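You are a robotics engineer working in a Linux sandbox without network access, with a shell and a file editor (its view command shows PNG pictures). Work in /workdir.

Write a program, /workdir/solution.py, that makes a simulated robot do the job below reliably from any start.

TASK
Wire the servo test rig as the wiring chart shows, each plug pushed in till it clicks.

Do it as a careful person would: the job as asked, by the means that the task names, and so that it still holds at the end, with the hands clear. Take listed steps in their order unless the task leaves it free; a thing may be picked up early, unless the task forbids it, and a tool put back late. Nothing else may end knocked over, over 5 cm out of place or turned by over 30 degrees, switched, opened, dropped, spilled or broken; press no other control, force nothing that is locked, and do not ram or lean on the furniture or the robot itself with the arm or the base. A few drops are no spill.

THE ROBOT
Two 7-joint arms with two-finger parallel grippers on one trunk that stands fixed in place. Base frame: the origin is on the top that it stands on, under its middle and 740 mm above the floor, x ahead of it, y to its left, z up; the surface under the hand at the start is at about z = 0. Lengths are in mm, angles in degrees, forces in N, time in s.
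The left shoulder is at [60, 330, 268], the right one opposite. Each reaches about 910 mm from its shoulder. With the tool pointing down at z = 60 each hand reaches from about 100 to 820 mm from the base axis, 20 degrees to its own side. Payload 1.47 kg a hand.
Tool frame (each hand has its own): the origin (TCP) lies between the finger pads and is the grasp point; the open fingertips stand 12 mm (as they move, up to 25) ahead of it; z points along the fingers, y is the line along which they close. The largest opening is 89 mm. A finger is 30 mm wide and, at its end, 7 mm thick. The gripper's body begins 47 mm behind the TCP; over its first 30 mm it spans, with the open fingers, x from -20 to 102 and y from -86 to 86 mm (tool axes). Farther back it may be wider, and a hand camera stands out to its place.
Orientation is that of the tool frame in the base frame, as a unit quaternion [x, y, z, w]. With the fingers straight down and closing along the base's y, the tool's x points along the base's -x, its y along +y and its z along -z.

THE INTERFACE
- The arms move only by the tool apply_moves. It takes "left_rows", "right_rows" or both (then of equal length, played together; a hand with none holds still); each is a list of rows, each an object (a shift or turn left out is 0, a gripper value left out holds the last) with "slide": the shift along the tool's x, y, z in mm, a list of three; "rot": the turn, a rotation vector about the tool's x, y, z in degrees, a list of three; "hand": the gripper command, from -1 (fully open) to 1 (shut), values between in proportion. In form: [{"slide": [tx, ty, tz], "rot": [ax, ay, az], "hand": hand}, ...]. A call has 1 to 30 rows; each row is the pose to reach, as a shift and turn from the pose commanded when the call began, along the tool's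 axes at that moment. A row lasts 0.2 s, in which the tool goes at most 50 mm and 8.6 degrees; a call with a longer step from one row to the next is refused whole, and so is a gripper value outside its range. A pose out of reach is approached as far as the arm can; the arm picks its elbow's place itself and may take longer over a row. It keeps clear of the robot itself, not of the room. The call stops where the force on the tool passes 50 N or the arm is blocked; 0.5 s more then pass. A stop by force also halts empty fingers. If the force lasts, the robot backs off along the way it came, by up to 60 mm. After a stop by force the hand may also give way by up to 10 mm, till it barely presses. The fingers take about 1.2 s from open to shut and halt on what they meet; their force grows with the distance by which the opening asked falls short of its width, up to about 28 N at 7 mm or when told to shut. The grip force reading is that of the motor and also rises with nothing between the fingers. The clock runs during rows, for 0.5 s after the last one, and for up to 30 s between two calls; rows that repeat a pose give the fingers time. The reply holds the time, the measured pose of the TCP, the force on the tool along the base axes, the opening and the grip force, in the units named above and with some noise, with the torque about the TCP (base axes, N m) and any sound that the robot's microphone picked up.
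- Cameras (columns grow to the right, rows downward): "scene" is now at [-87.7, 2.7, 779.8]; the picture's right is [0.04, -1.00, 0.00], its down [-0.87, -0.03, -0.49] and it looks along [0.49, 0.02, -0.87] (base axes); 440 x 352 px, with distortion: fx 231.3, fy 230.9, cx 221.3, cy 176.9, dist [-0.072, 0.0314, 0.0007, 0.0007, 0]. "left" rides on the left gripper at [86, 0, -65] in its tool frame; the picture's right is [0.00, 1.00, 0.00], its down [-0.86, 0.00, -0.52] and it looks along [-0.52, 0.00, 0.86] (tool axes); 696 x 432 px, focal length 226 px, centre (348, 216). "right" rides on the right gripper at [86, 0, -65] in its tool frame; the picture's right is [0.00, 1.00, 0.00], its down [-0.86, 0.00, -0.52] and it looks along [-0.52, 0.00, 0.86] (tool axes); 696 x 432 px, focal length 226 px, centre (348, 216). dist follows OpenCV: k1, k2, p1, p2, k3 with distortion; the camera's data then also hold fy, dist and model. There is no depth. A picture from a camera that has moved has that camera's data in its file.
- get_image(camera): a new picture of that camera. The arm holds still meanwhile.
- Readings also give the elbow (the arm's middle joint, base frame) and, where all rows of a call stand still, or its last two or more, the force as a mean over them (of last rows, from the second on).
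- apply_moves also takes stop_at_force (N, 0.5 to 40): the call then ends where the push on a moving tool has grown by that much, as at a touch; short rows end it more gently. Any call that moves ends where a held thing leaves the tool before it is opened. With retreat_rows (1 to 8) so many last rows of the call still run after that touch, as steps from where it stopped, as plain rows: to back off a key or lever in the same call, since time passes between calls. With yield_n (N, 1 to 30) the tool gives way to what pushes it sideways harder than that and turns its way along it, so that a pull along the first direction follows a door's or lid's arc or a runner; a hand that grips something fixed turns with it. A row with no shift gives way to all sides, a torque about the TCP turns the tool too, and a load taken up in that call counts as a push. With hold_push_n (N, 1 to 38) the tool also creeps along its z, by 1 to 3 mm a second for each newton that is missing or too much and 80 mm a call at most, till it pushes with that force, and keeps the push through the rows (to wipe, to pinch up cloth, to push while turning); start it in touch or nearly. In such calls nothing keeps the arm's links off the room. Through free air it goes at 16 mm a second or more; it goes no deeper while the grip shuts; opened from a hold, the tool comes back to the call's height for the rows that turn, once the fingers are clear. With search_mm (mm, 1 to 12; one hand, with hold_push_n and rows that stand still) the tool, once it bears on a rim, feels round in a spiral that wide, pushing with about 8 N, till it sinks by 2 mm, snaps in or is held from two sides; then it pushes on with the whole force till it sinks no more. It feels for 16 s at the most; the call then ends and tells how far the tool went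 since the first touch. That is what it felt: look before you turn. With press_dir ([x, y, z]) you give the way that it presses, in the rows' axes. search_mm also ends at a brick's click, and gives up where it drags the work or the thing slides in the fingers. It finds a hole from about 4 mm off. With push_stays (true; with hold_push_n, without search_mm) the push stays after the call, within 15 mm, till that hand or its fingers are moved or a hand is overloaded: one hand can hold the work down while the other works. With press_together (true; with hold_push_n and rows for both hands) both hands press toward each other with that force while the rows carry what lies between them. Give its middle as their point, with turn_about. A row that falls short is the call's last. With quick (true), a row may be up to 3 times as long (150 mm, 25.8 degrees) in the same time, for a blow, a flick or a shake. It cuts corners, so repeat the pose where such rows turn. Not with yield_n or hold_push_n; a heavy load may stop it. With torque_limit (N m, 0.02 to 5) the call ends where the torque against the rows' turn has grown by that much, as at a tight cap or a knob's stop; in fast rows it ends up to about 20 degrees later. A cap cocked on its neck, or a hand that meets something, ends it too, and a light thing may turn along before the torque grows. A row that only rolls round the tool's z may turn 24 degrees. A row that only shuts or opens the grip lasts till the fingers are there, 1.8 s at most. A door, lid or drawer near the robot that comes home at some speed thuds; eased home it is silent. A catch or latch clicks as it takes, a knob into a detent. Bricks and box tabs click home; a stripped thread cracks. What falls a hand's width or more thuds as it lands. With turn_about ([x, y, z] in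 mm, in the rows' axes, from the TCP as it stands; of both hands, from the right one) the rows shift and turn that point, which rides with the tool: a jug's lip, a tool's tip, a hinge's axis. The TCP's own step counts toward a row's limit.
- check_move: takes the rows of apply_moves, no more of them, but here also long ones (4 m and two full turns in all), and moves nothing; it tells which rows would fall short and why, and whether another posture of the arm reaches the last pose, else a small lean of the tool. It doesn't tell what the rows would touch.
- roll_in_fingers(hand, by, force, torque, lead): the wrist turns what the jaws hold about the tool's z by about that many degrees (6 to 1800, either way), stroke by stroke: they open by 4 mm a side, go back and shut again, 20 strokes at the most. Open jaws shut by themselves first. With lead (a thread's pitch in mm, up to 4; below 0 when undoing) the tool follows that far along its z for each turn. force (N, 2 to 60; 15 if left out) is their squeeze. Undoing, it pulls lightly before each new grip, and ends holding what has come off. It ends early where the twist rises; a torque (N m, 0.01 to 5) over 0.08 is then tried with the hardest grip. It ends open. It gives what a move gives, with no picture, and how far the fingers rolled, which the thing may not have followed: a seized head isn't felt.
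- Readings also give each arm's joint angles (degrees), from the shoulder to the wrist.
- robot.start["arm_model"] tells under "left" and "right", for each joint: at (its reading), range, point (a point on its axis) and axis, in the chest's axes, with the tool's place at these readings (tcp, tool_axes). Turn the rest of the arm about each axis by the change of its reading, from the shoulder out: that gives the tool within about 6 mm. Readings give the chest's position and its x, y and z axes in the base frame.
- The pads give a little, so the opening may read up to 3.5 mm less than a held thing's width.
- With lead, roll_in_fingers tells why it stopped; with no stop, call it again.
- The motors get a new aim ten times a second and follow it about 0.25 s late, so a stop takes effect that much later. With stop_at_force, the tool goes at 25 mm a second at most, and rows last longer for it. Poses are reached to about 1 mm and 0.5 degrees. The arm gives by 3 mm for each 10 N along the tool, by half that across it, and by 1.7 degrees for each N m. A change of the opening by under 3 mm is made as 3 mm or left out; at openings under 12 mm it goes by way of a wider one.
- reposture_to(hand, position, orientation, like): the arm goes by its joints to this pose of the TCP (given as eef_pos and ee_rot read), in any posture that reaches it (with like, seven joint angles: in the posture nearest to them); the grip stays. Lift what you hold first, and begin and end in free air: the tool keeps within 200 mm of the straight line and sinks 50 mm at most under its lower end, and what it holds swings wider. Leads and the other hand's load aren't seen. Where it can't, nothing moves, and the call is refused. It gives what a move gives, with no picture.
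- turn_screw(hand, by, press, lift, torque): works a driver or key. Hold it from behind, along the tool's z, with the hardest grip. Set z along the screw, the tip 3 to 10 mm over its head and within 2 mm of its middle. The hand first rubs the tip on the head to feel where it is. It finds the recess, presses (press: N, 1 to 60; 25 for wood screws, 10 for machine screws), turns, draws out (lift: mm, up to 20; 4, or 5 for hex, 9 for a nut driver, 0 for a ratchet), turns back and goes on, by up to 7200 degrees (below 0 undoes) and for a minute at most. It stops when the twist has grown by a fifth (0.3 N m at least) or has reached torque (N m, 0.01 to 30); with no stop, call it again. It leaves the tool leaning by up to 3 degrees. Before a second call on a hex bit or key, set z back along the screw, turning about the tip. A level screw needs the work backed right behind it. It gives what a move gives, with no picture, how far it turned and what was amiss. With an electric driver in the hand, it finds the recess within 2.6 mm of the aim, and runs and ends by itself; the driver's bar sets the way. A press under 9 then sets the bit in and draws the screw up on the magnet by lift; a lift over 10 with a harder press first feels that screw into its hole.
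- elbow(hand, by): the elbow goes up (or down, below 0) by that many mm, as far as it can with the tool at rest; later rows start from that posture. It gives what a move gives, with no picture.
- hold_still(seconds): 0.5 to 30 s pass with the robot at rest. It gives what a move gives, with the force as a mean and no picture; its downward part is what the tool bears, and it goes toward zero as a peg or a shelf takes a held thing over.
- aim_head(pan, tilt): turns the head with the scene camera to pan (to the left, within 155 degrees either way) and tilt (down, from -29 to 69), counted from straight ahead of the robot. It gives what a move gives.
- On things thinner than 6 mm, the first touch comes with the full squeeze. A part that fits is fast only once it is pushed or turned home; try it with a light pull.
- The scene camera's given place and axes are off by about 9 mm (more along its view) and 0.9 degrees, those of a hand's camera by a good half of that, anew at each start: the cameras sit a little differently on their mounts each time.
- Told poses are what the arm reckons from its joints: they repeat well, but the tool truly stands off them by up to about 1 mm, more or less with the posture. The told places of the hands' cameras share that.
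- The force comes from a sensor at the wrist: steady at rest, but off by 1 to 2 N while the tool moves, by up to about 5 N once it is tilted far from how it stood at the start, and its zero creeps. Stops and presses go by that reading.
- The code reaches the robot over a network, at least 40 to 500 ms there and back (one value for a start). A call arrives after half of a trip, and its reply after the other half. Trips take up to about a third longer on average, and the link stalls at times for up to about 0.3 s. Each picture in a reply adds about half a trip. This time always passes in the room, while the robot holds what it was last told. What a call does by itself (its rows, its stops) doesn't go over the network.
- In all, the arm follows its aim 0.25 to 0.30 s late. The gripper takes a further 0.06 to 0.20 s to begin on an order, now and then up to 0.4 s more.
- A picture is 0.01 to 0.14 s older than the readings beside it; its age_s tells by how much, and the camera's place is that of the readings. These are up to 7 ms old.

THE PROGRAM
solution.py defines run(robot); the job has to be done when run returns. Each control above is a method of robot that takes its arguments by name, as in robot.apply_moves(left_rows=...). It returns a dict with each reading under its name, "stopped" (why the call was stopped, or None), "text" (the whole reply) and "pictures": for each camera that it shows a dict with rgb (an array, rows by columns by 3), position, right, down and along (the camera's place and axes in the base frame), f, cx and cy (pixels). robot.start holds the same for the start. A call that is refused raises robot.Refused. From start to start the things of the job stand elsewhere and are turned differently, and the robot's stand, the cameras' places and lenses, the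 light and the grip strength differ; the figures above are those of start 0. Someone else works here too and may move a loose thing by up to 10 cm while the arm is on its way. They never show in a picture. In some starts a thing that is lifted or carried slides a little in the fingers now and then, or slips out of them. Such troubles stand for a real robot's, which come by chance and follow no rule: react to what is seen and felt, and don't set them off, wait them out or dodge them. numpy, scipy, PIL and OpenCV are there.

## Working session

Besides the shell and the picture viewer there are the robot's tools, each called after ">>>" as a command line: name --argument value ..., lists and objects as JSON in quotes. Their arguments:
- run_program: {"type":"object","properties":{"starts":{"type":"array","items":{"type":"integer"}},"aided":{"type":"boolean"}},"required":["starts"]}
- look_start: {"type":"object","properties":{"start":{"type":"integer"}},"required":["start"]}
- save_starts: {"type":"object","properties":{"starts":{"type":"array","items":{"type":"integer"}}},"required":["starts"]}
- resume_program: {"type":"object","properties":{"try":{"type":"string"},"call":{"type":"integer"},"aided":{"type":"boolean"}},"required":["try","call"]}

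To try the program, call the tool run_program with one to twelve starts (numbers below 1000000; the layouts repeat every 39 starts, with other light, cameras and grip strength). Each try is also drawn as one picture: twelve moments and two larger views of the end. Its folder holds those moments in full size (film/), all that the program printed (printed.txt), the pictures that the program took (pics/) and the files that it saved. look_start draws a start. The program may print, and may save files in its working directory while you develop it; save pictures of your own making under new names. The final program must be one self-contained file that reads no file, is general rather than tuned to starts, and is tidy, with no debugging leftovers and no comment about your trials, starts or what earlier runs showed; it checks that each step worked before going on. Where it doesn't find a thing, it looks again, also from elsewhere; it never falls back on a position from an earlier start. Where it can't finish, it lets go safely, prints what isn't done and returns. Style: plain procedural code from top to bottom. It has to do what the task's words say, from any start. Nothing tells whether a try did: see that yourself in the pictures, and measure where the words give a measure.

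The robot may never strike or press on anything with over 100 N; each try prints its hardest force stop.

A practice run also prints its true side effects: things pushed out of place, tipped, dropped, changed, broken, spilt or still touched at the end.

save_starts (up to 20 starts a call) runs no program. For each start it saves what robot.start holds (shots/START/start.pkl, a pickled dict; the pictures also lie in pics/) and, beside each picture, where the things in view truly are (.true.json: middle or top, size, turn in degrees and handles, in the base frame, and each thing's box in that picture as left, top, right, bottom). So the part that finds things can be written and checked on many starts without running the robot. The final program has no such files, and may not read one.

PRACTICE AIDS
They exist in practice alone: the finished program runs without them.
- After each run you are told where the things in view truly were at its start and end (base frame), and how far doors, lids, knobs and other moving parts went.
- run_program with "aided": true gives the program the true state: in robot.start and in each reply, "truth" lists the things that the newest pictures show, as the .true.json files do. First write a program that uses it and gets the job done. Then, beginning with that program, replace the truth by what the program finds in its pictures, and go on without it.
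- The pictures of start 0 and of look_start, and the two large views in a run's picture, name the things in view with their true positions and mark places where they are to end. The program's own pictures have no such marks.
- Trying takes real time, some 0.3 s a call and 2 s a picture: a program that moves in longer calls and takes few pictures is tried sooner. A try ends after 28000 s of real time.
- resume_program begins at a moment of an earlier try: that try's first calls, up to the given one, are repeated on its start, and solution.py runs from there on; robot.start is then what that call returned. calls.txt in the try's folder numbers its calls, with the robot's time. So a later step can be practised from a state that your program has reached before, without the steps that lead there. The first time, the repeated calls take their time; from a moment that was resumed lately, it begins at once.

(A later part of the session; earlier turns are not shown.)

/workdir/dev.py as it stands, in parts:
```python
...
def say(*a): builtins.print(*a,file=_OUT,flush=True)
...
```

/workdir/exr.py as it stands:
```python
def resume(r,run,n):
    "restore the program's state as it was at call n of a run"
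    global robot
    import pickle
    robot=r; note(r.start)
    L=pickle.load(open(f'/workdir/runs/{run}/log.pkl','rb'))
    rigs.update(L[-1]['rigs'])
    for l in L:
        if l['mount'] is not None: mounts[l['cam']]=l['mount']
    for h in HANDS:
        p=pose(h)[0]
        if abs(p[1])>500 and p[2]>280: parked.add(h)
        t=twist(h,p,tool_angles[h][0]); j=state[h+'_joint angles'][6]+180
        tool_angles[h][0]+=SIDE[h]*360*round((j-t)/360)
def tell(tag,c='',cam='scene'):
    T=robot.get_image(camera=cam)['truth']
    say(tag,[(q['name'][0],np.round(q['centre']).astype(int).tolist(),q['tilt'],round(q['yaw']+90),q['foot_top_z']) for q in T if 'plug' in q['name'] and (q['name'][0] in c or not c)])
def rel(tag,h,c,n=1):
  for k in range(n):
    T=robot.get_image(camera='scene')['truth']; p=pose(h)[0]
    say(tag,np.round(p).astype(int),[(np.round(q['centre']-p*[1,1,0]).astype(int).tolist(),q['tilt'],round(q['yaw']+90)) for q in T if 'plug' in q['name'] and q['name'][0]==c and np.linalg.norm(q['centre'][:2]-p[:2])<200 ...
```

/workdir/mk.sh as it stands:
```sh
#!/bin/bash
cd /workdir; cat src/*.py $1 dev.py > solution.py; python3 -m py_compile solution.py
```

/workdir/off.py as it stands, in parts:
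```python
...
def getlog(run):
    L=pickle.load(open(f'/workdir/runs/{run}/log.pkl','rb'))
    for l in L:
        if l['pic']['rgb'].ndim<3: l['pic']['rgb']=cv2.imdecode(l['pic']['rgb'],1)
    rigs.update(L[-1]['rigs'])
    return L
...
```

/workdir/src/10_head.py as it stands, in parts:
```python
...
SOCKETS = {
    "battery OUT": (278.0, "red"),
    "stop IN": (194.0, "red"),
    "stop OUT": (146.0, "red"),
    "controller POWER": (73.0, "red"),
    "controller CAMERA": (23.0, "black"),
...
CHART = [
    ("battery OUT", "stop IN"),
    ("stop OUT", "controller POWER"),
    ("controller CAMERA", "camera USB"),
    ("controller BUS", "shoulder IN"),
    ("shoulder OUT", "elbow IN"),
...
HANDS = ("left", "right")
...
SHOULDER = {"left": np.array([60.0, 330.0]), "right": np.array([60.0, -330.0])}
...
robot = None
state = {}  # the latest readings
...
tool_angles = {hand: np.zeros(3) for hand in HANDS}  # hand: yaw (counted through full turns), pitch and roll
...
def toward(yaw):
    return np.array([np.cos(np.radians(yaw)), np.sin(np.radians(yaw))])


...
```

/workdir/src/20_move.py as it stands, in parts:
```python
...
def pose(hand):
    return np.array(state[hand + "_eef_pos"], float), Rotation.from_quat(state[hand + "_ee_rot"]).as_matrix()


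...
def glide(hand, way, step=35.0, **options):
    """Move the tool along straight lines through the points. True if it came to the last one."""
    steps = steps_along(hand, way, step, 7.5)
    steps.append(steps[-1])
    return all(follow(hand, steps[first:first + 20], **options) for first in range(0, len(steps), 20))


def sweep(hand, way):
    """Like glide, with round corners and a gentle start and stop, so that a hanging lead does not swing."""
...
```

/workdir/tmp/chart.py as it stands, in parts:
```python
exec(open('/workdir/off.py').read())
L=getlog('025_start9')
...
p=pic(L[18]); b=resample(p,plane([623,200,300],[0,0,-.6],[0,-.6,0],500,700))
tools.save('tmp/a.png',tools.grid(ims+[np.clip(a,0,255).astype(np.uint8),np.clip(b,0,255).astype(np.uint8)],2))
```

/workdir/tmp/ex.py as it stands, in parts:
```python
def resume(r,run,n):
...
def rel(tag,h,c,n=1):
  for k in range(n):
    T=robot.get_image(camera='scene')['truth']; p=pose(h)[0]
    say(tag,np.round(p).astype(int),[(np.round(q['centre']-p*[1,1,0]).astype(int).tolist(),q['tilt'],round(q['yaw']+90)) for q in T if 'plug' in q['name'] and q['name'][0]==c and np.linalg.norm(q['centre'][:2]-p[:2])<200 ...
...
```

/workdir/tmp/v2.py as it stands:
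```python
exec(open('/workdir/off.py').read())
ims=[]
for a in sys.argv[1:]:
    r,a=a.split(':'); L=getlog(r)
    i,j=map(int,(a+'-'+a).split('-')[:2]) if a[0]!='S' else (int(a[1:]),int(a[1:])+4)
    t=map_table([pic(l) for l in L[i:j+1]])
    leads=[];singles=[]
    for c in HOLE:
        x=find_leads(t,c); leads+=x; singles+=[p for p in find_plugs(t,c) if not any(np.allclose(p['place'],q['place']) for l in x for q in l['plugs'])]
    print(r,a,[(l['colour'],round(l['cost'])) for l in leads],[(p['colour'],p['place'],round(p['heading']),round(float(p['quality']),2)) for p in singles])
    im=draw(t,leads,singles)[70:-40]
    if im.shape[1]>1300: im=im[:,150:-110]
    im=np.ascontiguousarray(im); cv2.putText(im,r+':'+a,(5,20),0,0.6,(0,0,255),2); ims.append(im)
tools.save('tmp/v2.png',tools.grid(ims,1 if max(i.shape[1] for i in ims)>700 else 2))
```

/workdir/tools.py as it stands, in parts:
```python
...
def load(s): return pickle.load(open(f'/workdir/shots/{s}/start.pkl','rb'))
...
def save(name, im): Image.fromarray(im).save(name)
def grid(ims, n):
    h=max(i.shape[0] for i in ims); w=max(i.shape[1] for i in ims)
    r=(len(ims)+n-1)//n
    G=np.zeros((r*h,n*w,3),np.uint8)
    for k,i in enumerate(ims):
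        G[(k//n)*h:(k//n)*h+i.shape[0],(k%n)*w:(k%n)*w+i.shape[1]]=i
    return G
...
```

```bash
cd /workdir && grep -v PIC runs/027_start9/log.txt | cut -c1-200
```

```text
1 follow<sweep r 299.6 -69.4 280.0 yaw -102 F -0.5 -0.2 -0.3 w 3.2 27.8 j 54 -5 -28 t 158.7  
2 follow<sweep r 467.2 -579.8 279.3 yaw -85 F -0.6 0.0 -0.1 w 3.2 27.9 j 71 -78 -95 t 165.6  
across t=165.6 [ 467 -580  279] [([13, 58, 103], 11, 3), ([21, -14, 98], 5, 5)]
across t=165.6 [ 467 -580  279] [([-9, 39, 100], 18, 5), ([-3, -45, 97], 14, 7)]
across t=165.6 [ 467 -580  279] [([0, 54, 101], 12, 5), ([6, -21, 97], 4, 6)]
across t=165.6 [ 467 -580  279] [([-3, 43, 100], 16, 4), ([0, -37, 97], 11, 6)]
across t=171.3 [ 467 -580  279] [([4, 51, 101], 13, 3), ([10, -24, 96], 5, 5)]
across t=171.3 [ 467 -580  279] [([-16, 43, 100], 17, 7), ([-11, -34, 97], 11, 8)]
across t=171.3 [ 467 -580  279] [([15, 51, 101], 13, 2), ([23, -22, 97], 7, 4)]
across t=171.3 [ 467 -580  279] [([-25, 41, 101], 18, 9), ([-22, -36, 98], 14, 9)]
across t=177.0 [ 467 -580  279] [([-15, 46, 98], 15, 6), ([-13, -28, 96], 10, 8)]
across t=177.0 [ 467 -580  279] [([1, 40, 96], 16, 5), ([9, -28, 95], 7, 6)]
across t=177.0 [ 467 -580  279] [([7, 45, 97], 14, 2), ([6, -25, 95], 6, 6)]
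across t=177.0 [ 467 -580  279] [([-19, 40, 97], 17, 9), ([-9, -30, 95], 10, 8)]
across t=182.6 [ 467 -580  279] [([-14, 41, 96], 16, 6), ([-12, -31, 96], 11, 8)]
across t=182.6 [ 467 -580  279] [([0, 41, 96], 15, 5), ([10, -29, 95], 8, 5)]
across t=182.6 [ 467 -580  279] [([-10, 43, 96], 15, 6), ([-9, -31, 96], 10, 7)]
across t=182.6 [ 467 -580  279] [([4, 42, 92], 13, 5), ([13, -30, 96], 8, 5)]
23 follow<sweep r 252.6 -598.9 29.5 yaw -84 F 0.1 0.0 0.6 w 0.4 28.3 j 30 -92 -99 t 195.4  
down [ 253 -599   30] [([162, 48, 7], 90, -12), ([157, -17, 7], 90, -3)]
```

```bash
cd /workdir && cat > tmp/lay.py <<'E'
exec(open('/workdir/off.py').read())
from scipy.interpolate import CubicHermiteSpline
ims=[]
import json
LAY={}
for s in range(39):
    T={}
    for cam in ('scene','left','right'):
        for t in json.load(open(f'/workdir/shots/{s}/pics/000_{cam}.true.json'))['things']:
            T[(t['name'],tuple(t['centre']))]=t
    T=list(T.values())
    ch=[t for t in T if 'chart' in t['name']][0]; y0=round(ch['centre'][1]/50)*50
    im=np.full((330,900,3),200,np.uint8)
    P=lambda p:(int(450-(p[1]-y0)),int(452-p[0]))
    for a,b in CHART:
        cv2.rectangle(im,P([442,y0+SOCKETS[a][0]]),P([262,y0+SOCKETS[b][0]]),(170,170,170),2)
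    for h in HANDS: cv2.circle(im,P(SHOULDER[h]),70,(90,90,90),-1); cv2.circle(im,P(SHOULDER[h]),185,(120,120,255),1)
    plugs=[t for t in T if 'plug' in t['name']]
    col={'p':(220,0,0),'b':(230,180,0),'c':(0,0,0)}
    for t in T:
        if 'lead' not in t['name']: continue
        c=np.array(t['corners'])[:,:2]
        ps=[min([p for p in plugs if p['name'][0]==t['name'][0]],key=lambda p:np.linalg.norm(np.array(p['centre'][:2])-q)) for q in (c[0],c[3])]
        h=[toward(p['yaw']+90) for p in ps]
        sp=CubicHermiteSpline([0,1,2,3],c,np.array([-h[0],-h[0],h[1],h[1]])*110)(np.linspace(0,3,40))
        cv2.polylines(im,[np.array([P(q) for q in sp])],False,col[t['name'][0]],4)
        for p,d in zip(ps,h): cv2.line(im,P(np.array(p['centre'][:2])-14*d),P(np.array(p['centre'][:2])+16*d),col[t['name'][0]],16)
    cv2.putText(im,str(s),(820,50),0,1.6,(0,0,255),4)
    ims.append(cv2.resize(im,None,fx=.42,fy=.42,interpolation=cv2.INTER_AREA))
    ims[-1][-2:]=0; ims[-1][:,-2:]=0
tools.save('tmp/a.png',tools.grid(ims,4))
E
python3 tmp/lay.py
```

```text
(no output)
```

View /workdir/tmp/a.png

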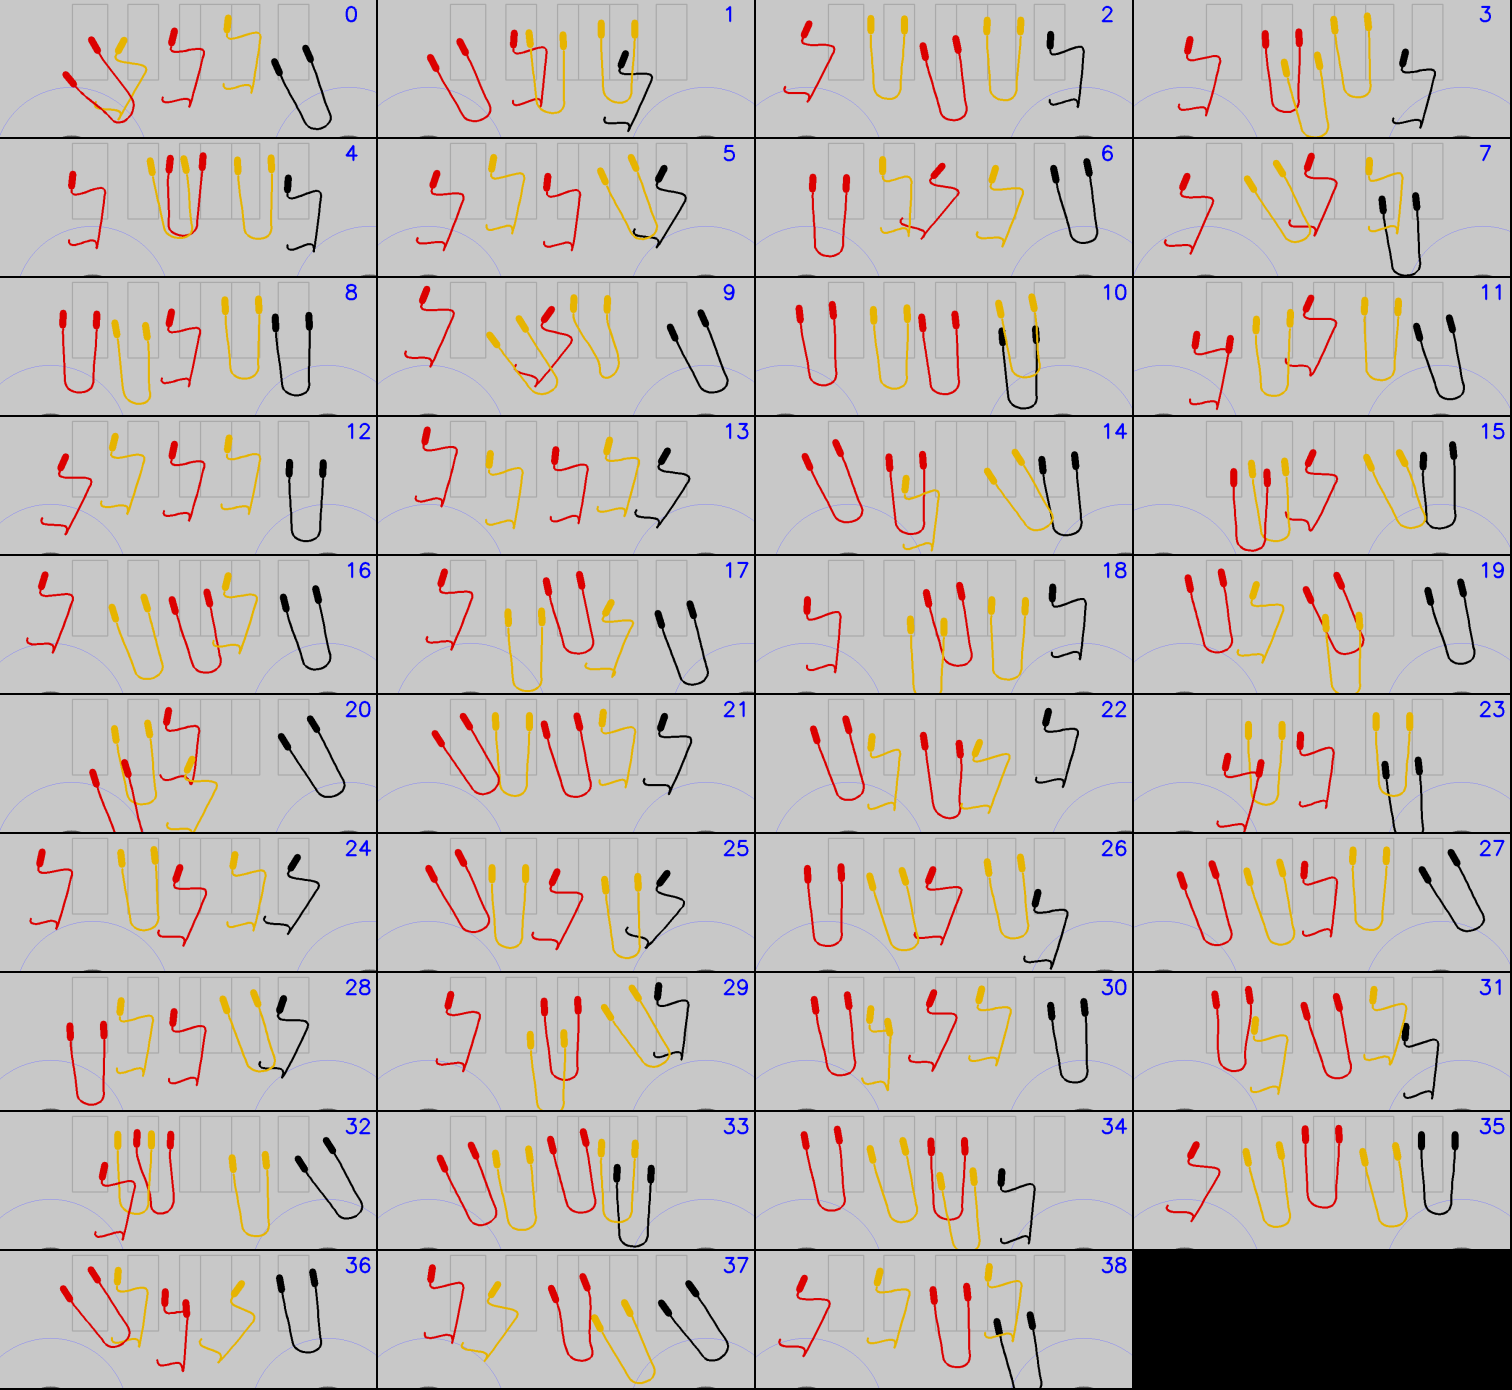

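```bash
cd /workdir && python3 - <<'E'
s=open('tmp/lay.py').read()
a=s.index("        ps=[min("); b=s.index("        cv2.polylines")
s=s[:a]+'''        ps=sorted([p for p in plugs if p['name'][0]==t['name'][0]],key=lambda p:cdist([np.array(p['centre'][:2])-25*toward(p['yaw']+90)],c).min())[:2]
        h=[toward(p['yaw']+90) for p in ps]; e=[np.array(p['centre'][:2],float) for p in ps]
        k=[e[0],e[0]-125*h[0],e[1]-125*h[1],e[1]]
        sp=CubicHermiteSpline([0,1,2,3],k,np.array([-h[0],-h[0],h[1],h[1]])*150)(np.linspace(0,3,40))
'''+s[b:]
open('tmp/lay.py','w').write(s)
E
python3 tmp/lay.py
```

```text
(no output)
```

View /workdir/tmp/a.png

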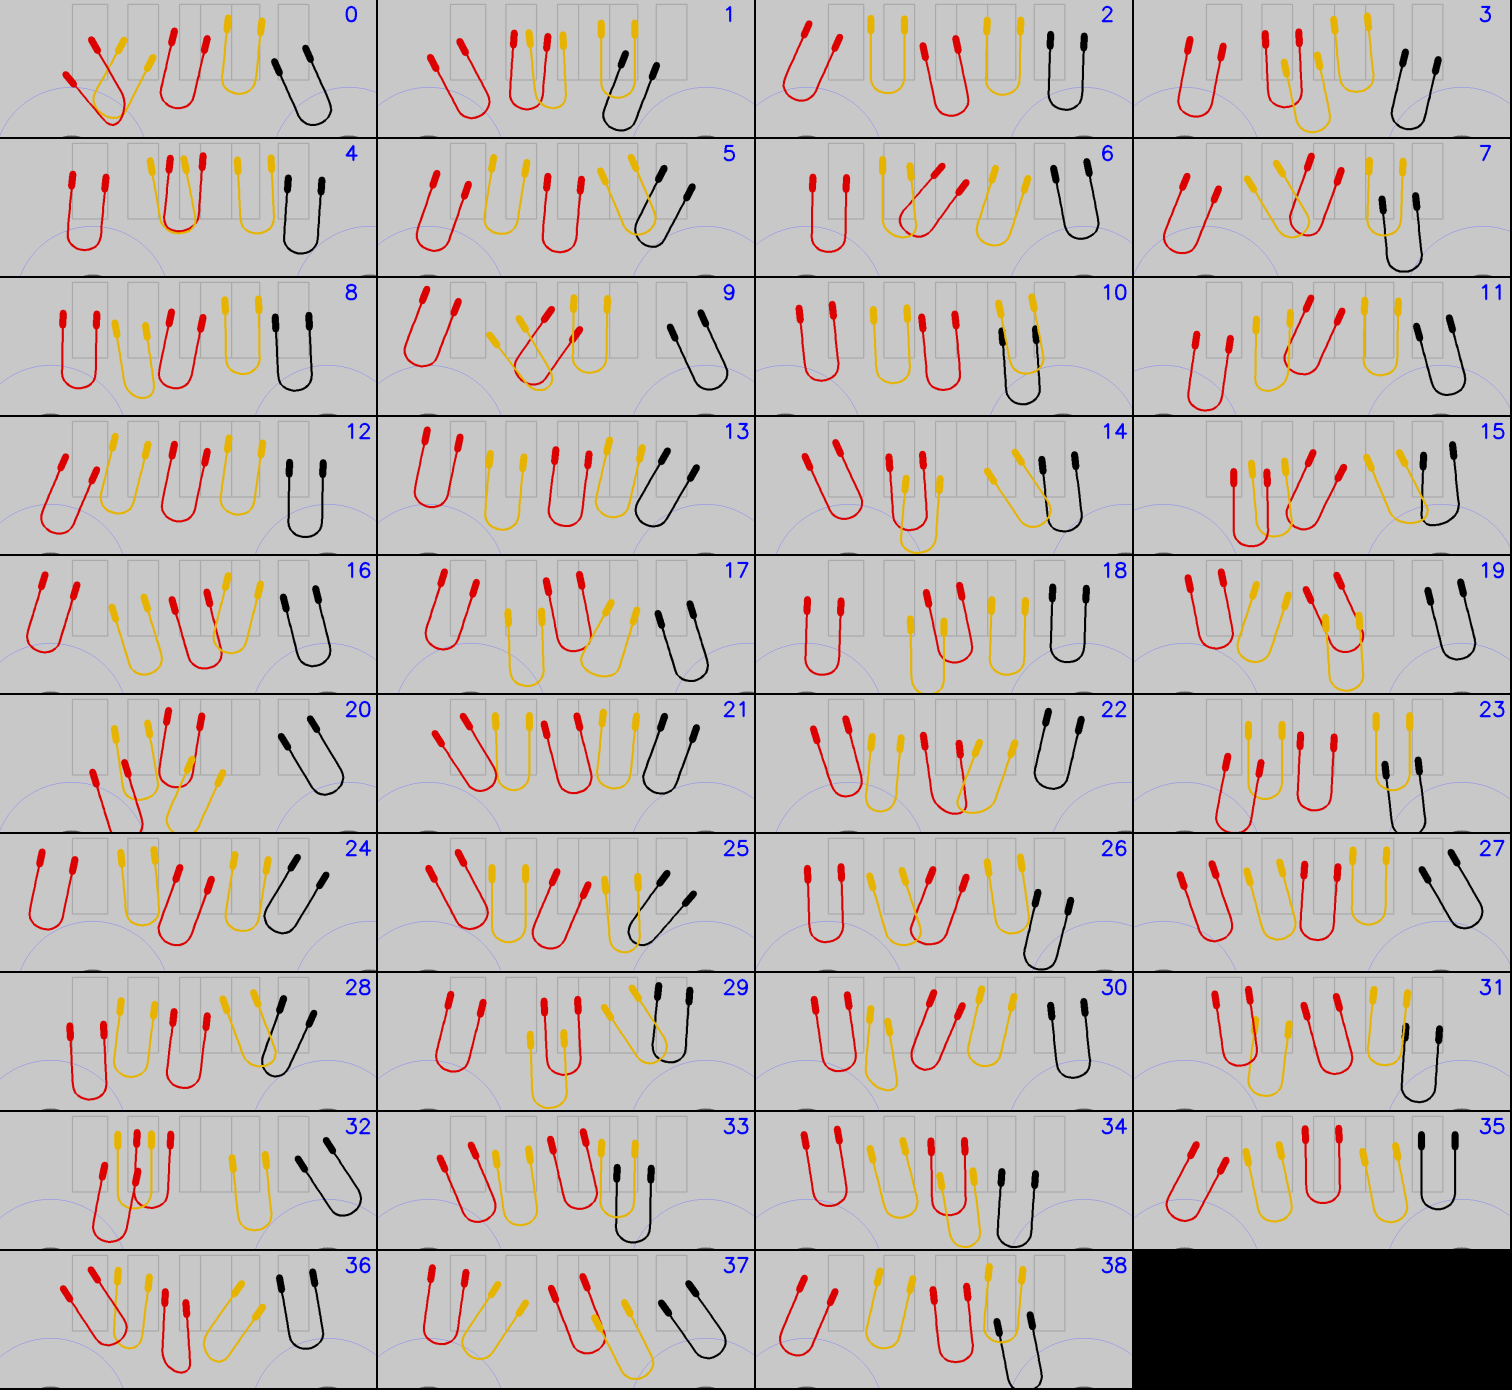

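```bash
cd /workdir && cat > tmp/v8.py <<'E'
exec(open('/workdir/off.py').read())
ims=[]
for a in sys.argv[1:]:
    r,ii=a.split(':'); L=getlog(r)
    for i in ii.split(','):
        im=np.ascontiguousarray(L[int(i)]['pic']['rgb'][::-1,::-1]); cv2.putText(im,r+':'+i+' '+L[int(i)]['tag'][5:22],(5,20),0,0.6,(0,255,255),2); ims.append(im)
tools.save('tmp/v8.png',tools.grid(ims,2))
E
python3 tmp/v8.py 025_start32:95,102,103,107
```

```text
(no output)
```

View /workdir/tmp/v8.png

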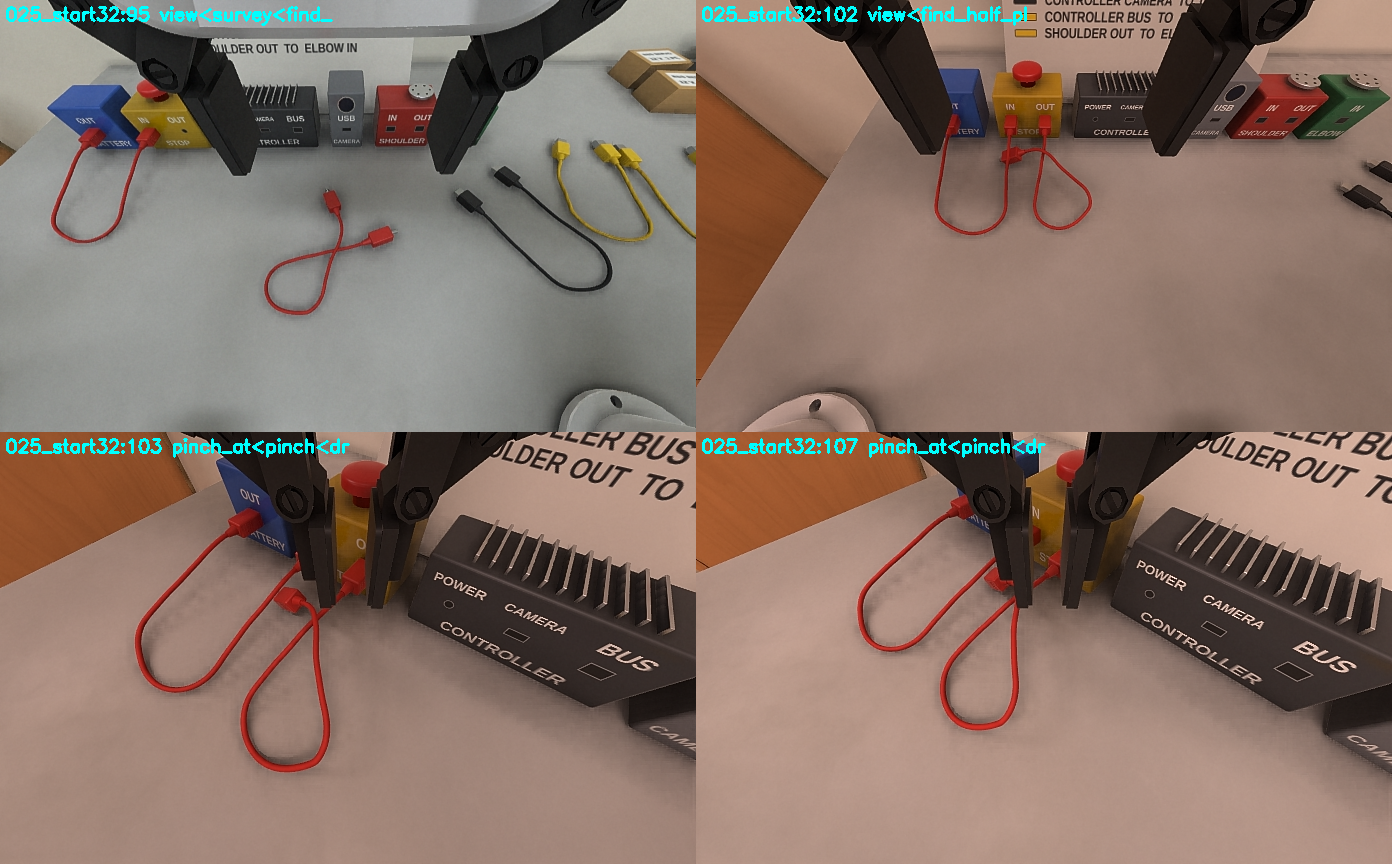

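```bash
cd /workdir && python3 tmp/v2.py 025_start32:S20 025_start32:S32 025_start32:S70 025_start32:S76
```

```text
025_start32 S20 [('red', 2), ('red', 2), ('black', 2), ('yellow', 5), ('yellow', 2)] []
025_start32 S32 [('red', 3), ('black', 2), ('yellow', 7), ('yellow', 2)] [('red', array([313.8, 198.8]), 26, 0.89)]
025_start32 S70 [('red', 3), ('red', 2), ('black', 2), ('yellow', 7)] []
025_start32 S76 [('red', 2), ('red', 4), ('black', 2), ('yellow', 5), ('yellow', 2)] []
```

View /workdir/tmp/v2.png

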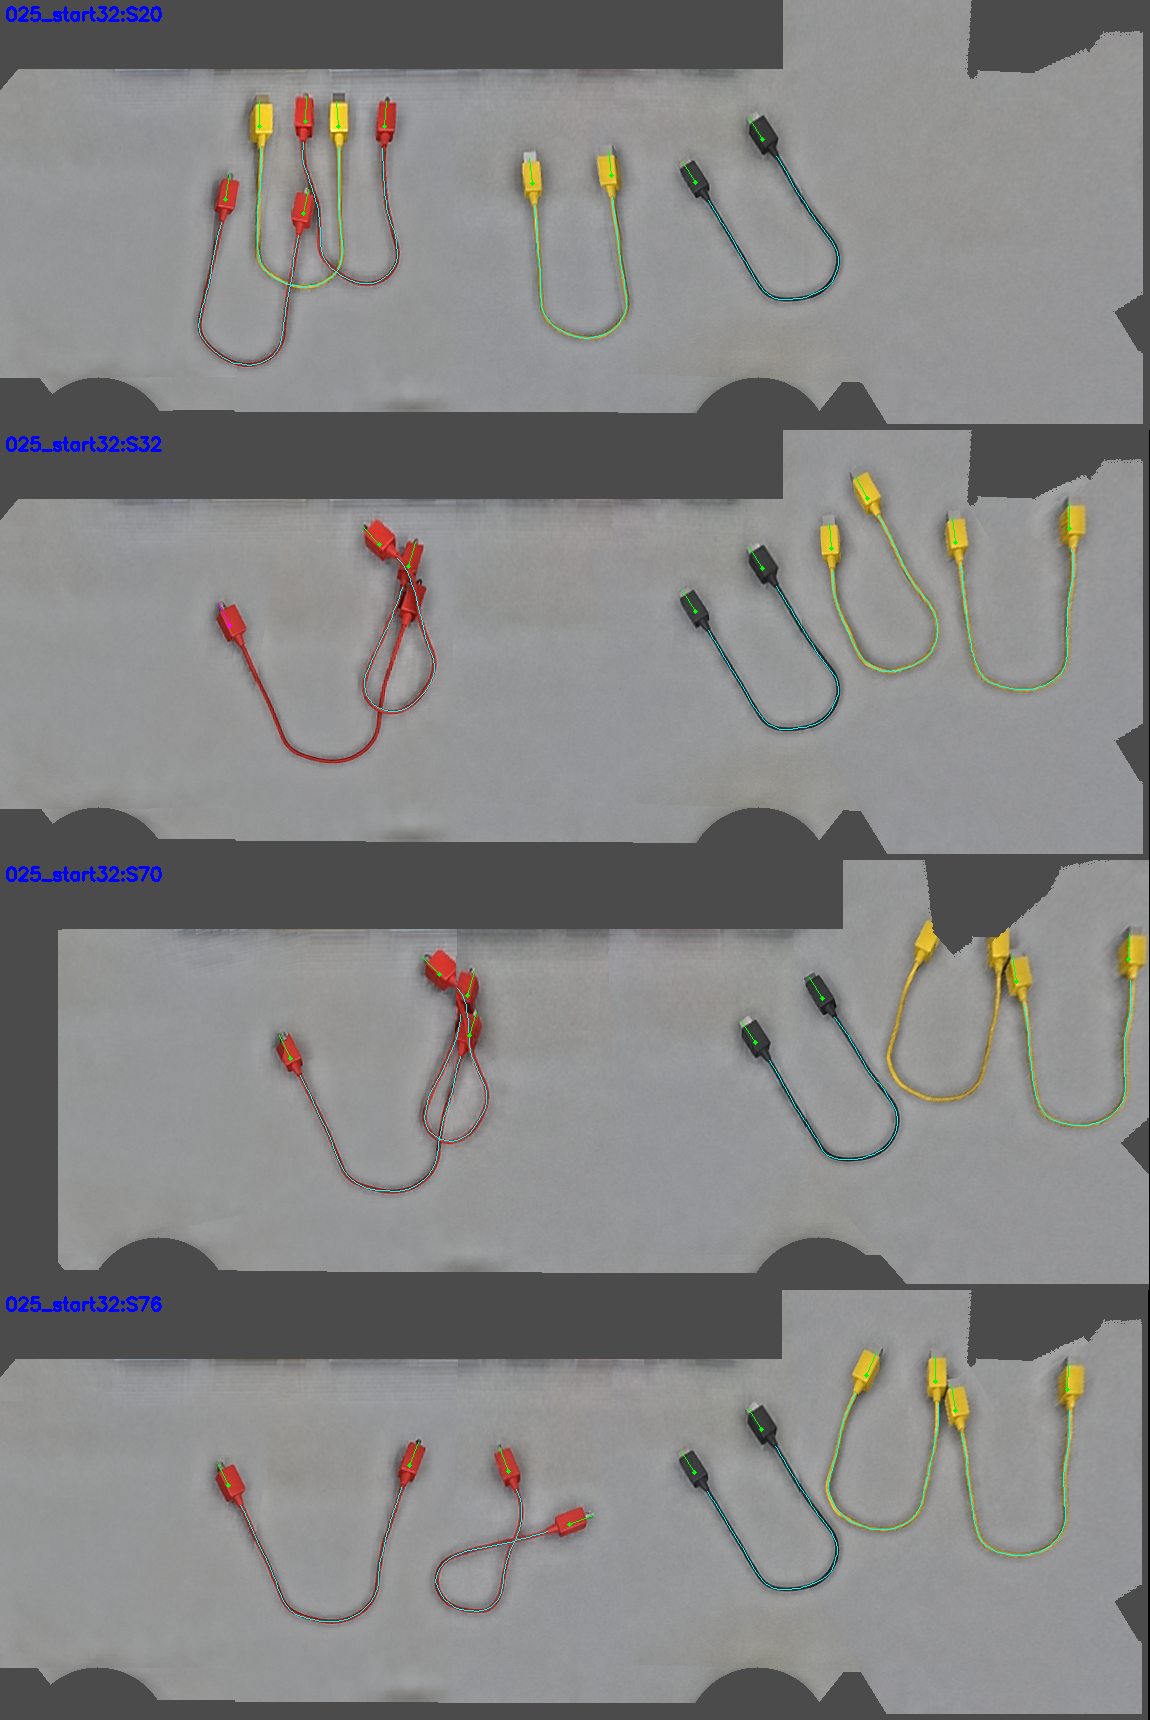

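```bash
cd /workdir && grep -E 'fingers<pinch_at|REFUSED' runs/025_start32/log.txt | head -8 | cut -c1-120;  grep -E 'fingers<pinch_at|REFUSED' runs/025_start9/log.txt | head -6 | cut -c1-120
cat >> exr.py <<'E'
def tops(tag):
    T=robot.get_image(camera='scene')['truth']
    say(tag,[(q['name'][0],np.round(q['centre'][:2]).astype(int).tolist(),int(q['top_z'])) for q in T if 'lead' in q['name'] and q['centre'][1]>-200],[(q['name'][0],int(q['centre'][2])) for q in T if 'plug' in q['name'] and q['centre'][2]>9])
E
cat > ex9.py <<'E'
def run(r):
    resume(r,'025_start32',0); hand='right'
    place, yaw = pose(hand)[0][:2], tool_angles[hand][0]
    tops('start')
    for z in range(60,421,30):
        glide(hand,[[*place,z,yaw]],step=8); tops(z)
    rel('top',hand,'b',4)
    goal=np.array([253,-599]); last=yaw
    sweep(hand,[[300,-100,400,yaw]]); tops('moved')
    say(state['right_gripper_width'])
E
cat exr.py ex9.py > tmp/ex.py; ./mk.sh tmp/ex.py
```

```text
95 fingers<pinch_at<pinch<move_lead r 171.7 -163.2 110.1 yaw -83 F 0.2 0.1 0.4 w 13.6 0.1 j 56 1 -42 t 146.8  
100 fingers<pinch_at<pinch<move_lead r 172.2 -163.3 25.6 yaw -83 F 0.3 0.2 0.4 w 3.5 28.6 j 102 -73 2 t 156.1  
135 fingers<pinch_at<pinch<move_lead r 247.4 166.8 109.6 yaw -152 F 0.5 0.3 0.5 w 14.4 0.1 j 67 3 42 t 237.0  
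140 fingers<pinch_at<pinch<move_lead r 247.5 167.6 25.2 yaw -151 F 0.2 0.0 0.2 w 3.5 27.5 j 67 2 43 t 245.4  
194 fingers<pinch_at<pinch<move_lead r 285.4 -500.2 110.4 yaw -40 F 0.2 0.2 0.5 w 14.1 0.1 j -14 -25 -164 t 361.0  
199 fingers<pinch_at<pinch<move_lead r 285.7 -500.6 26.0 yaw -40 F 0.4 0.2 0.3 w 3.5 27.5 j -10 -30 -167 t 369.2  
252 fingers<pinch_at<pinch<move_lead r 271.9 -441.2 109.7 yaw -103 F 0.2 0.1 0.5 w 13.6 0.1 j -25 -3 -103 t 477.9  
257 fingers<pinch_at<pinch<move_lead r 273.0 -441.7 25.6 yaw -103 F 0.2 0.0 0.3 w 3.5 27.7 j -24 -5 -103 t 486.2  
95 fingers<pinch_at<pinch<move_lead r 232.6 -87.1 110.7 yaw -102 F -0.3 -0.3 0.1 w 14.0 0.0 j 56 -2 -22 t 143.3  
100 fingers<pinch_at<pinch<move_lead r 232.9 -87.4 25.4 yaw -102 F -0.1 -0.3 -0.1 w 3.6 28.0 j 56 -2 -23 t 151.8  
154 fingers<pinch_at<pinch<move_lead r 195.9 40.9 110.1 yaw -50 F 0.0 0.4 0.2 w 13.6 0.0 j 68 2 -60 t 259.5  
159 fingers<pinch_at<pinch<move_lead r 195.7 41.1 25.2 yaw -50 F -0.5 0.6 0.1 w 3.6 28.4 j 67 2 -59 t 267.6  
213 fingers<pinch_at<pinch<move_lead r 299.2 -518.3 109.9 yaw -125 F -0.1 -0.1 1.1 w 14.0 0.0 j -24 -15 -86 t 381.2  
218 fingers<pinch_at<pinch<move_lead r 300.2 -517.8 25.3 yaw -125 F 0.0 -0.2 0.2 w 3.6 27.6 j -21 -18 -90 t 389.2  
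```

>>> resume_program --try "025_start32" --call 140 --aided true

```text
start 32: the program ran to its end; ended at 288 s after 33 calls; force stops 0; side effects: rig lead1 is still touched; picture: runs/028_start32/film.png
truly, at the start (base frame, mm): power lead middle [288.0, 76.0, 4.0]; power plug middle [388.0, 124.0, 7.0], turned -93.0 degrees; power plug middle [384.0, 44.0, 7.0], turned -93.0 degrees; bus lead middle [283.0, 129.0, 3.0]; bus plug middle [384.0, 170.0, 7.0], turned -90.0 degrees; bus plug middle [385.0, 90.0, 7.0], turned -90.0 degrees; camera lead middle [266.0, -355.0, 3.0]; camera plug middle [327.0, -268.0, 7.0], turned -57.0 degrees; camera plug middle [371.0, -335.0, 7.0], turned -57.0 degrees; power lead middle [206.0, 182.0, 4.0]; power plug middle [310.0, 204.0, 7.0], turned -101.0 degrees; power plug middle [296.0, 125.0, 8.0], turned -101.0 degrees; bus lead middle [231.0, -154.0, 3.0]; bus plug middle [328.0, -104.0, 7.0], turned -84.0 degrees; bus plug middle [336.0, -183.0, 7.0], turned -84.0 degrees; wiring chart middle [625.0, 0.0, 133.0], turned -90.0 degrees
truly, at the end (base frame, mm): power lead middle [275.0, 76.0, 3.0]; power plug middle [358.0, 145.0, 7.0], turned -83.0 degrees; power plug middle [384.0, 45.0, 7.0], turned -98.0 degrees; bus lead middle [292.0, -102.0, 306.0]; bus plug middle [344.0, -74.0, 261.0], turned -142.0 degrees; bus plug middle [283.0, -114.0, 164.0], turned -166.0 degrees; camera lead middle [266.0, -355.0, 3.0]; camera plug middle [327.0, -268.0, 7.0], turned -57.0 degrees; camera plug middle [371.0, -335.0, 7.0], turned -57.0 degrees; power lead middle [201.0, 165.0, 3.0]; power plug middle [309.0, 200.0, 7.0], turned -85.0 degrees; power plug middle [289.0, 141.0, 7.0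], turned -77.0 degrees; bus lead middle [306.0, -592.0, 4.0]; bus plug middle [399.0, -527.0, 7.0], turned -82.0 degrees; bus plug middle [412.0, -641.0, 7.0], turned -90.0 degrees
```

```bash
cd /workdir && grep -v -E 'PIC|follow' runs/028_start32/log.txt | cut -c1-200
```

```text
start [('p', [288, 76], 7), ('b', [282, 135], 7), ('p', [205, 183], 8)] []
60 [('p', [288, 76], 7), ('b', [280, 139], 37), ('p', [206, 180], 29)] [('p', 11)]
90 [('p', [287, 78], 9), ('b', [274, 145], 67), ('p', [203, 172], 11)] [('b', 16)]
120 [('p', [287, 79], 18), ('b', [271, 148], 96), ('p', [203, 174], 22)] [('b', 22), ('p', 11)]
150 [('p', [287, 80], 17), ('b', [262, 156], 126), ('p', [198, 184], 47)] [('b', 30), ('p', 17)]
180 [('p', [288, 80], 27), ('b', [257, 158], 156), ('p', [204, 177], 82)] [('b', 47), ('b', 11), ('p', 21)]
210 [('p', [282, 80], 29), ('b', [253, 158], 186), ('p', [216, 146], 37)] [('p', 10), ('b', 74), ('b', 13), ('p', 15)]
240 [('p', [276, 82], 42), ('b', [250, 160], 216), ('p', [215, 145], 54)] [('p', 13), ('b', 104), ('b', 21), ('p', 18)]
270 [('p', [275, 76], 7), ('b', [240, 161], 247), ('p', [201, 165], 7)] [('b', 134), ('b', 35)]
300 [('p', [275, 76], 7), ('b', [244, 163], 275), ('p', [201, 165], 7)] [('b', 162), ('b', 65)]
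330 [('p', [275, 76], 7), ('b', [240, 171], 306), ('p', [201, 165], 7)] [('b', 192), ('b', 96)]
360 [('p', [275, 76], 7), ('b', [242, 160], 336), ('p', [201, 165], 7)] [('b', 222), ('b', 126)]
390 [('p', [275, 76], 7), ('b', [238, 167], 366), ('p', [201, 165], 7)] [('b', 252), ('b', 154)]
420 [('p', [275, 76], 7), ('b', [240, 165], 396), ('p', [201, 165], 7)] [('b', 282), ('b', 185)]
top [247 167 420] [([46, 24, 282], 8, -52), ([-12, -17, 185], 5, -76)]
top [247 167 420] [([45, 27, 282], 8, -53), ([-24, -3, 185], 5, -76)]
top [247 167 420] [([46, 25, 282], 8, -51), ([-9, -19, 185], 5, -76)]
top [247 167 420] [([45, 27, 282], 8, -52), ([-19, -7, 185], 4, -76)]
moved [('p', [275, 76], 7), ('b', [291, -101], 375), ('p', [201, 165], 7)] [('b', 261), ('b', 164)]
2.9
```

```bash
cd /workdir && sed -i "s/025_start32/025_start9/; s/range(60,421,30)/range(60,361,30)/; s/-100,400,yaw/-100,360,yaw/" ex9.py && cat exr.py ex9.py > tmp/ex.py; ./mk.sh tmp/ex.py
```

```text
(no output)
```

>>> resume_program --try "025_start9" --call 159 --aided true

```text
start 9: the program ran to its end; ended at 304 s after 29 calls; force stops 0; side effects: rig lead1 is still touched; picture: runs/029_start9/film.png
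truly, at the start (base frame, mm): power lead middle [259.0, 69.0, 4.0]; power plug middle [364.0, 46.0, 7.0], turned -125.0 degrees; power plug middle [316.0, -21.0, 7.0], turned -125.0 degrees; bus lead middle [240.0, 83.0, 3.0]; bus plug middle [304.0, 175.0, 7.0], turned -53.0 degrees; bus plug middle [342.0, 106.0, 7.0], turned -59.0 degrees; camera lead middle [248.0, -330.0, 3.0]; camera plug middle [321.0, -252.0, 7.0], turned -65.0 degrees; camera plug middle [355.0, -325.0, 7.0], turned -65.0 degrees; power lead middle [304.0, 336.0, 3.0]; power plug middle [411.0, 339.0, 7.0], turned -111.0 degrees; power plug middle [382.0, 264.0, 7.0], turned -111.0 degrees; bus lead middle [293.0, -76.0, 3.0]; bus plug middle [390.0, -16.0, 7.0], turned -91.0 degrees; bus plug middle [388.0, -96.0, 7.0], turned -91.0 degrees; wiring chart middle [623.0, -5.0, 133.0], turned -92.0 degrees
truly, at the end (base frame, mm): power lead middle [250.0, 54.0, 3.0]; power plug middle [361.0, 43.0, 7.0], turned -112.0 degrees; power plug middle [320.0, -13.0, 7.0], turned -107.0 degrees; bus lead middle [297.0, -95.0, 278.0]; bus plug middle [276.0, -67.0, 168.0], turned -50.0 degrees; bus plug middle [331.0, -128.0, 186.0], turned -49.0 degrees; camera lead middle [248.0, -330.0, 3.0]; camera plug middle [321.0, -252.0, 7.0], turned -65.0 degrees; camera plug middle [355.0, -325.0, 7.0], turned -65.0 degrees; power lead middle [304.0, 336.0, 3.0]; power plug middle [411.0, 339.0, 7.0], turned -111.0 degrees; power plug middle [382.0, 264.0, 7.0], turned -111.0 degrees; bus lead middle [262.0, -580.0, 17.0]; bus plug middle [336.0, -467.0, 9.0], turned -73.0 degrees; bus plug middle [337.0, -627.0, 9.0], turned -94.0 degrees; wiring chart middle [623.0, -5.0, 133.0], turned -92.0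 degrees
```

```bash
cd /workdir && grep -v -E 'PIC|follow' runs/029_start9/log.txt | cut -c1-200
```

```text
start [('p', [256, 67], 7), ('b', [233, 80], 7), ('p', [304, 336], 7)] []
60 [('p', [257, 67], 27), ('b', [230, 77], 37), ('p', [304, 336], 7)] [('p', 10)]
90 [('p', [257, 64], 41), ('b', [225, 72], 68), ('p', [304, 336], 7)] [('p', 12)]
120 [('p', [258, 66], 48), ('b', [219, 68], 97), ('p', [304, 336], 7)] [('p', 14), ('b', 10)]
150 [('p', [261, 66], 60), ('b', [213, 64], 126), ('p', [304, 336], 7)] [('p', 16)]
180 [('p', [259, 63], 56), ('p', [304, 336], 7)] [('p', 16), ('b', 19)]
210 [('p', [250, 54], 7), ('b', [186, 46], 186), ('p', [304, 336], 7)] [('b', 26), ('b', 38)]
240 [('p', [250, 54], 7), ('b', [192, 44], 217), ('p', [304, 336], 7)] [('b', 50), ('b', 69)]
270 [('p', [250, 54], 7), ('b', [195, 48], 246), ('p', [304, 336], 7)] [('b', 79), ('b', 98)]
300 [('p', [250, 54], 7), ('b', [190, 42], 277), ('p', [304, 336], 7)] [('b', 110), ('b', 129)]
330 [('p', [250, 54], 7), ('b', [195, 47], 306), ('p', [304, 336], 7)] [('b', 139), ('b', 158)]
360 [('p', [250, 54], 7), ('b', [191, 43], 337), ('p', [304, 336], 7)] [('b', 169), ('b', 188)]
top [196  41 360] [([-25, 32, 169], 2, 40), ([35, -29, 188], 3, 41)]
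top [196  41 360] [([-28, 29, 169], 3, 39), ([21, -38, 188], 6, 40)]
top [196  41 360] [([-24, 33, 169], 2, 40), ([34, -28, 188], 2, 41)]
top [196  41 360] [([-28, 29, 169], 3, 40), ([23, -37, 188], 5, 40)]
moved [('p', [250, 54], 7), ('b', [295, -96], 336), ('p', [304, 336], 7)] [('b', 168), ('b', 186)]
3.2
```

```bash
cd /workdir && grep -E '^(9[3-9]|10[0-7]) ' runs/025_start32/log.txt | cut -c1-200; cat regress.py; grep -h ELBOW runs/02[25]_*/log.txt | sed 's/.*ELBOW//' | cut -c1-30 | sort -t, -k3 -n | head -12
```

```text
93 follow<glide<hop<travel r 171.6 -163.2 110.0 yaw -83 F 0.2 0.0 0.4 w 88.8 0.1 j 56 1 -42 t 144.4  
94 can_follow<pinch<move_lead<lay_out check every row is in reach
95 fingers<pinch_at<pinch<move_lead r 171.7 -163.2 110.1 yaw -83 F 0.2 0.1 0.4 w 13.6 0.1 j 56 1 -42 t 146.8  
97 look<pinch_at<pinch<move_lead PIC 25 right
98 follow<glide<lower<pinch_at r 172.4 -163.2 75.6 yaw -83 F 0.4 0.4 0.3 w 13.6 0.2 j 55 1 -42 t 150.3  
99 follow<glide<lower<pinch_at r 172.5 -163.2 25.7 yaw -83 F 0.2 0.2 0.3 w 13.6 0.1 j 102 -73 2 t 154.4  
100 fingers<pinch_at<pinch<move_lead r 172.2 -163.3 25.6 yaw -83 F 0.3 0.2 0.4 w 3.5 28.6 j 102 -73 2 t 156.1  
101 follow<sweep<move_lead<lay_out r 241.0 -153.3 279.6 yaw -83 F 0.3 0.6 -0.4 w 3.2 28.1 j 105 -37 -13 t 163.1  
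102 follow<sweep<move_lead<lay_out r 468.4 -580.2 280.2 yaw -84 F -0.2 -0.1 0.1 w 3.2 28.0 j 93 -53 -76 t 170.0 ELBOW [116.0, -618.9, 315.0] 
103 follow<sweep<move_lead<lay_out r 253.1 -600.1 29.5 yaw -84 F 0.2 0.3 0.3 w 2.9 27.8 j 31 -88 -95 t 176.9 ELBOW [-163.9, -525.2, 247.0] 
104 fingers<let_go<move_lead<lay_out r 253.1 -600.2 29.5 yaw -84 F 0.1 0.3 0.6 w 20.0 0.1 j 31 -88 -95 t 178.4 ELBOW [-163.9, -525.2, 247.0] 
105 follow<glide<rise<let_go r 252.5 -599.7 109.7 yaw -84 F 0.1 0.3 0.3 w 20.0 0.1 j 33 -73 -94 t 180.1 ELBOW [-156.9, -533.9, 273.9] 
106 follow<glide<rise<hop r 252.6 -599.6 190.3 yaw -84 F 0.1 -0.2 0.2 w 20.0 0.1 j 37 -60 -93 t 181.8 ELBOW [-144.0, -542.9, 309.9] 
107 reposture<hop<travel<view r 237.9 -529.6 190.0 yaw -73 F 0.6 0.1 0.4 w 20.0 0.1 j -36 -12 -147 t 184.2  
exec(open('/workdir/off.py').read())
import collections
E=collections.defaultdict(list)
for run in sys.argv[1:]:
    L=getlog(run)
    for i,l in enumerate(L):
        if l['cam']=='scene' or 'calibrate' in l['tag'] or not l['rigs'].get('right') is not None or l['truth'] is None: continue
        p=pic(l); t=map_table([p]); T=[q for q in l['truth'] if 'plug' in q['name']]
        kind='close' if p['tcp'][2]<150 else 'far'
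        found=[q for c in HOLE for q in find_plugs(t,c)]
        for q in found:
            try: e=err(q,T)
            except ValueError: e=np.array([99,99,0])
            if np.hypot(*e[:2])>7 or abs(e[2])>12: print(run,i,kind,'FALSE',q['colour'],q['place'],round(q['heading']),round(float(q['quality']),2),e)
            elif kind=='far' or np.linalg.norm(q['place']-p['tcp'][:2])<20: E[kind,q['colour']].append([*e,q['quality']])
        for q in T:
            if q['centre'][2]>20: continue
            g=np.array(q['centre'][:2])+np.mgrid[-28:29:4,-28:29:4].reshape(2,-1).T
            if read_map(t,t['seen'].astype(np.float32),g).min()<1: continue
            if not any(np.linalg.norm(f['place']-q['centre'][:2])<7 for f in found): print(run,i,kind,'MISSED',q['name'],q['centre'],q['foot_top_z'])
np.set_printoptions(precision=2)
for k in sorted(E):
    a=np.array(E[k]); print(k,len(a),'mean',a.mean(0),'sd',a.std(0),'min',a.min(0),'max',a.max(0))
 [-163.9, -525.2, 247.0] 
 [-163.9, -525.2, 247.0] 
 [-156.9, -533.9, 273.9] 
 [100.8, 624.0, 294.1] 
 [-84.1, 588.0, 305.0] 
 [-144.0, -542.9, 309.9] 
 [116.0, -618.9, 315.0] 
 [86.0, 621.7, 317.0] ['stoppe
 [-46.9, 602.0, 323.2] 
 [-161.0, -508.8, 355.9] 
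 [-161.0, -508.8, 355.9] 
 [-173.1, -492.0, 356.0] 
```

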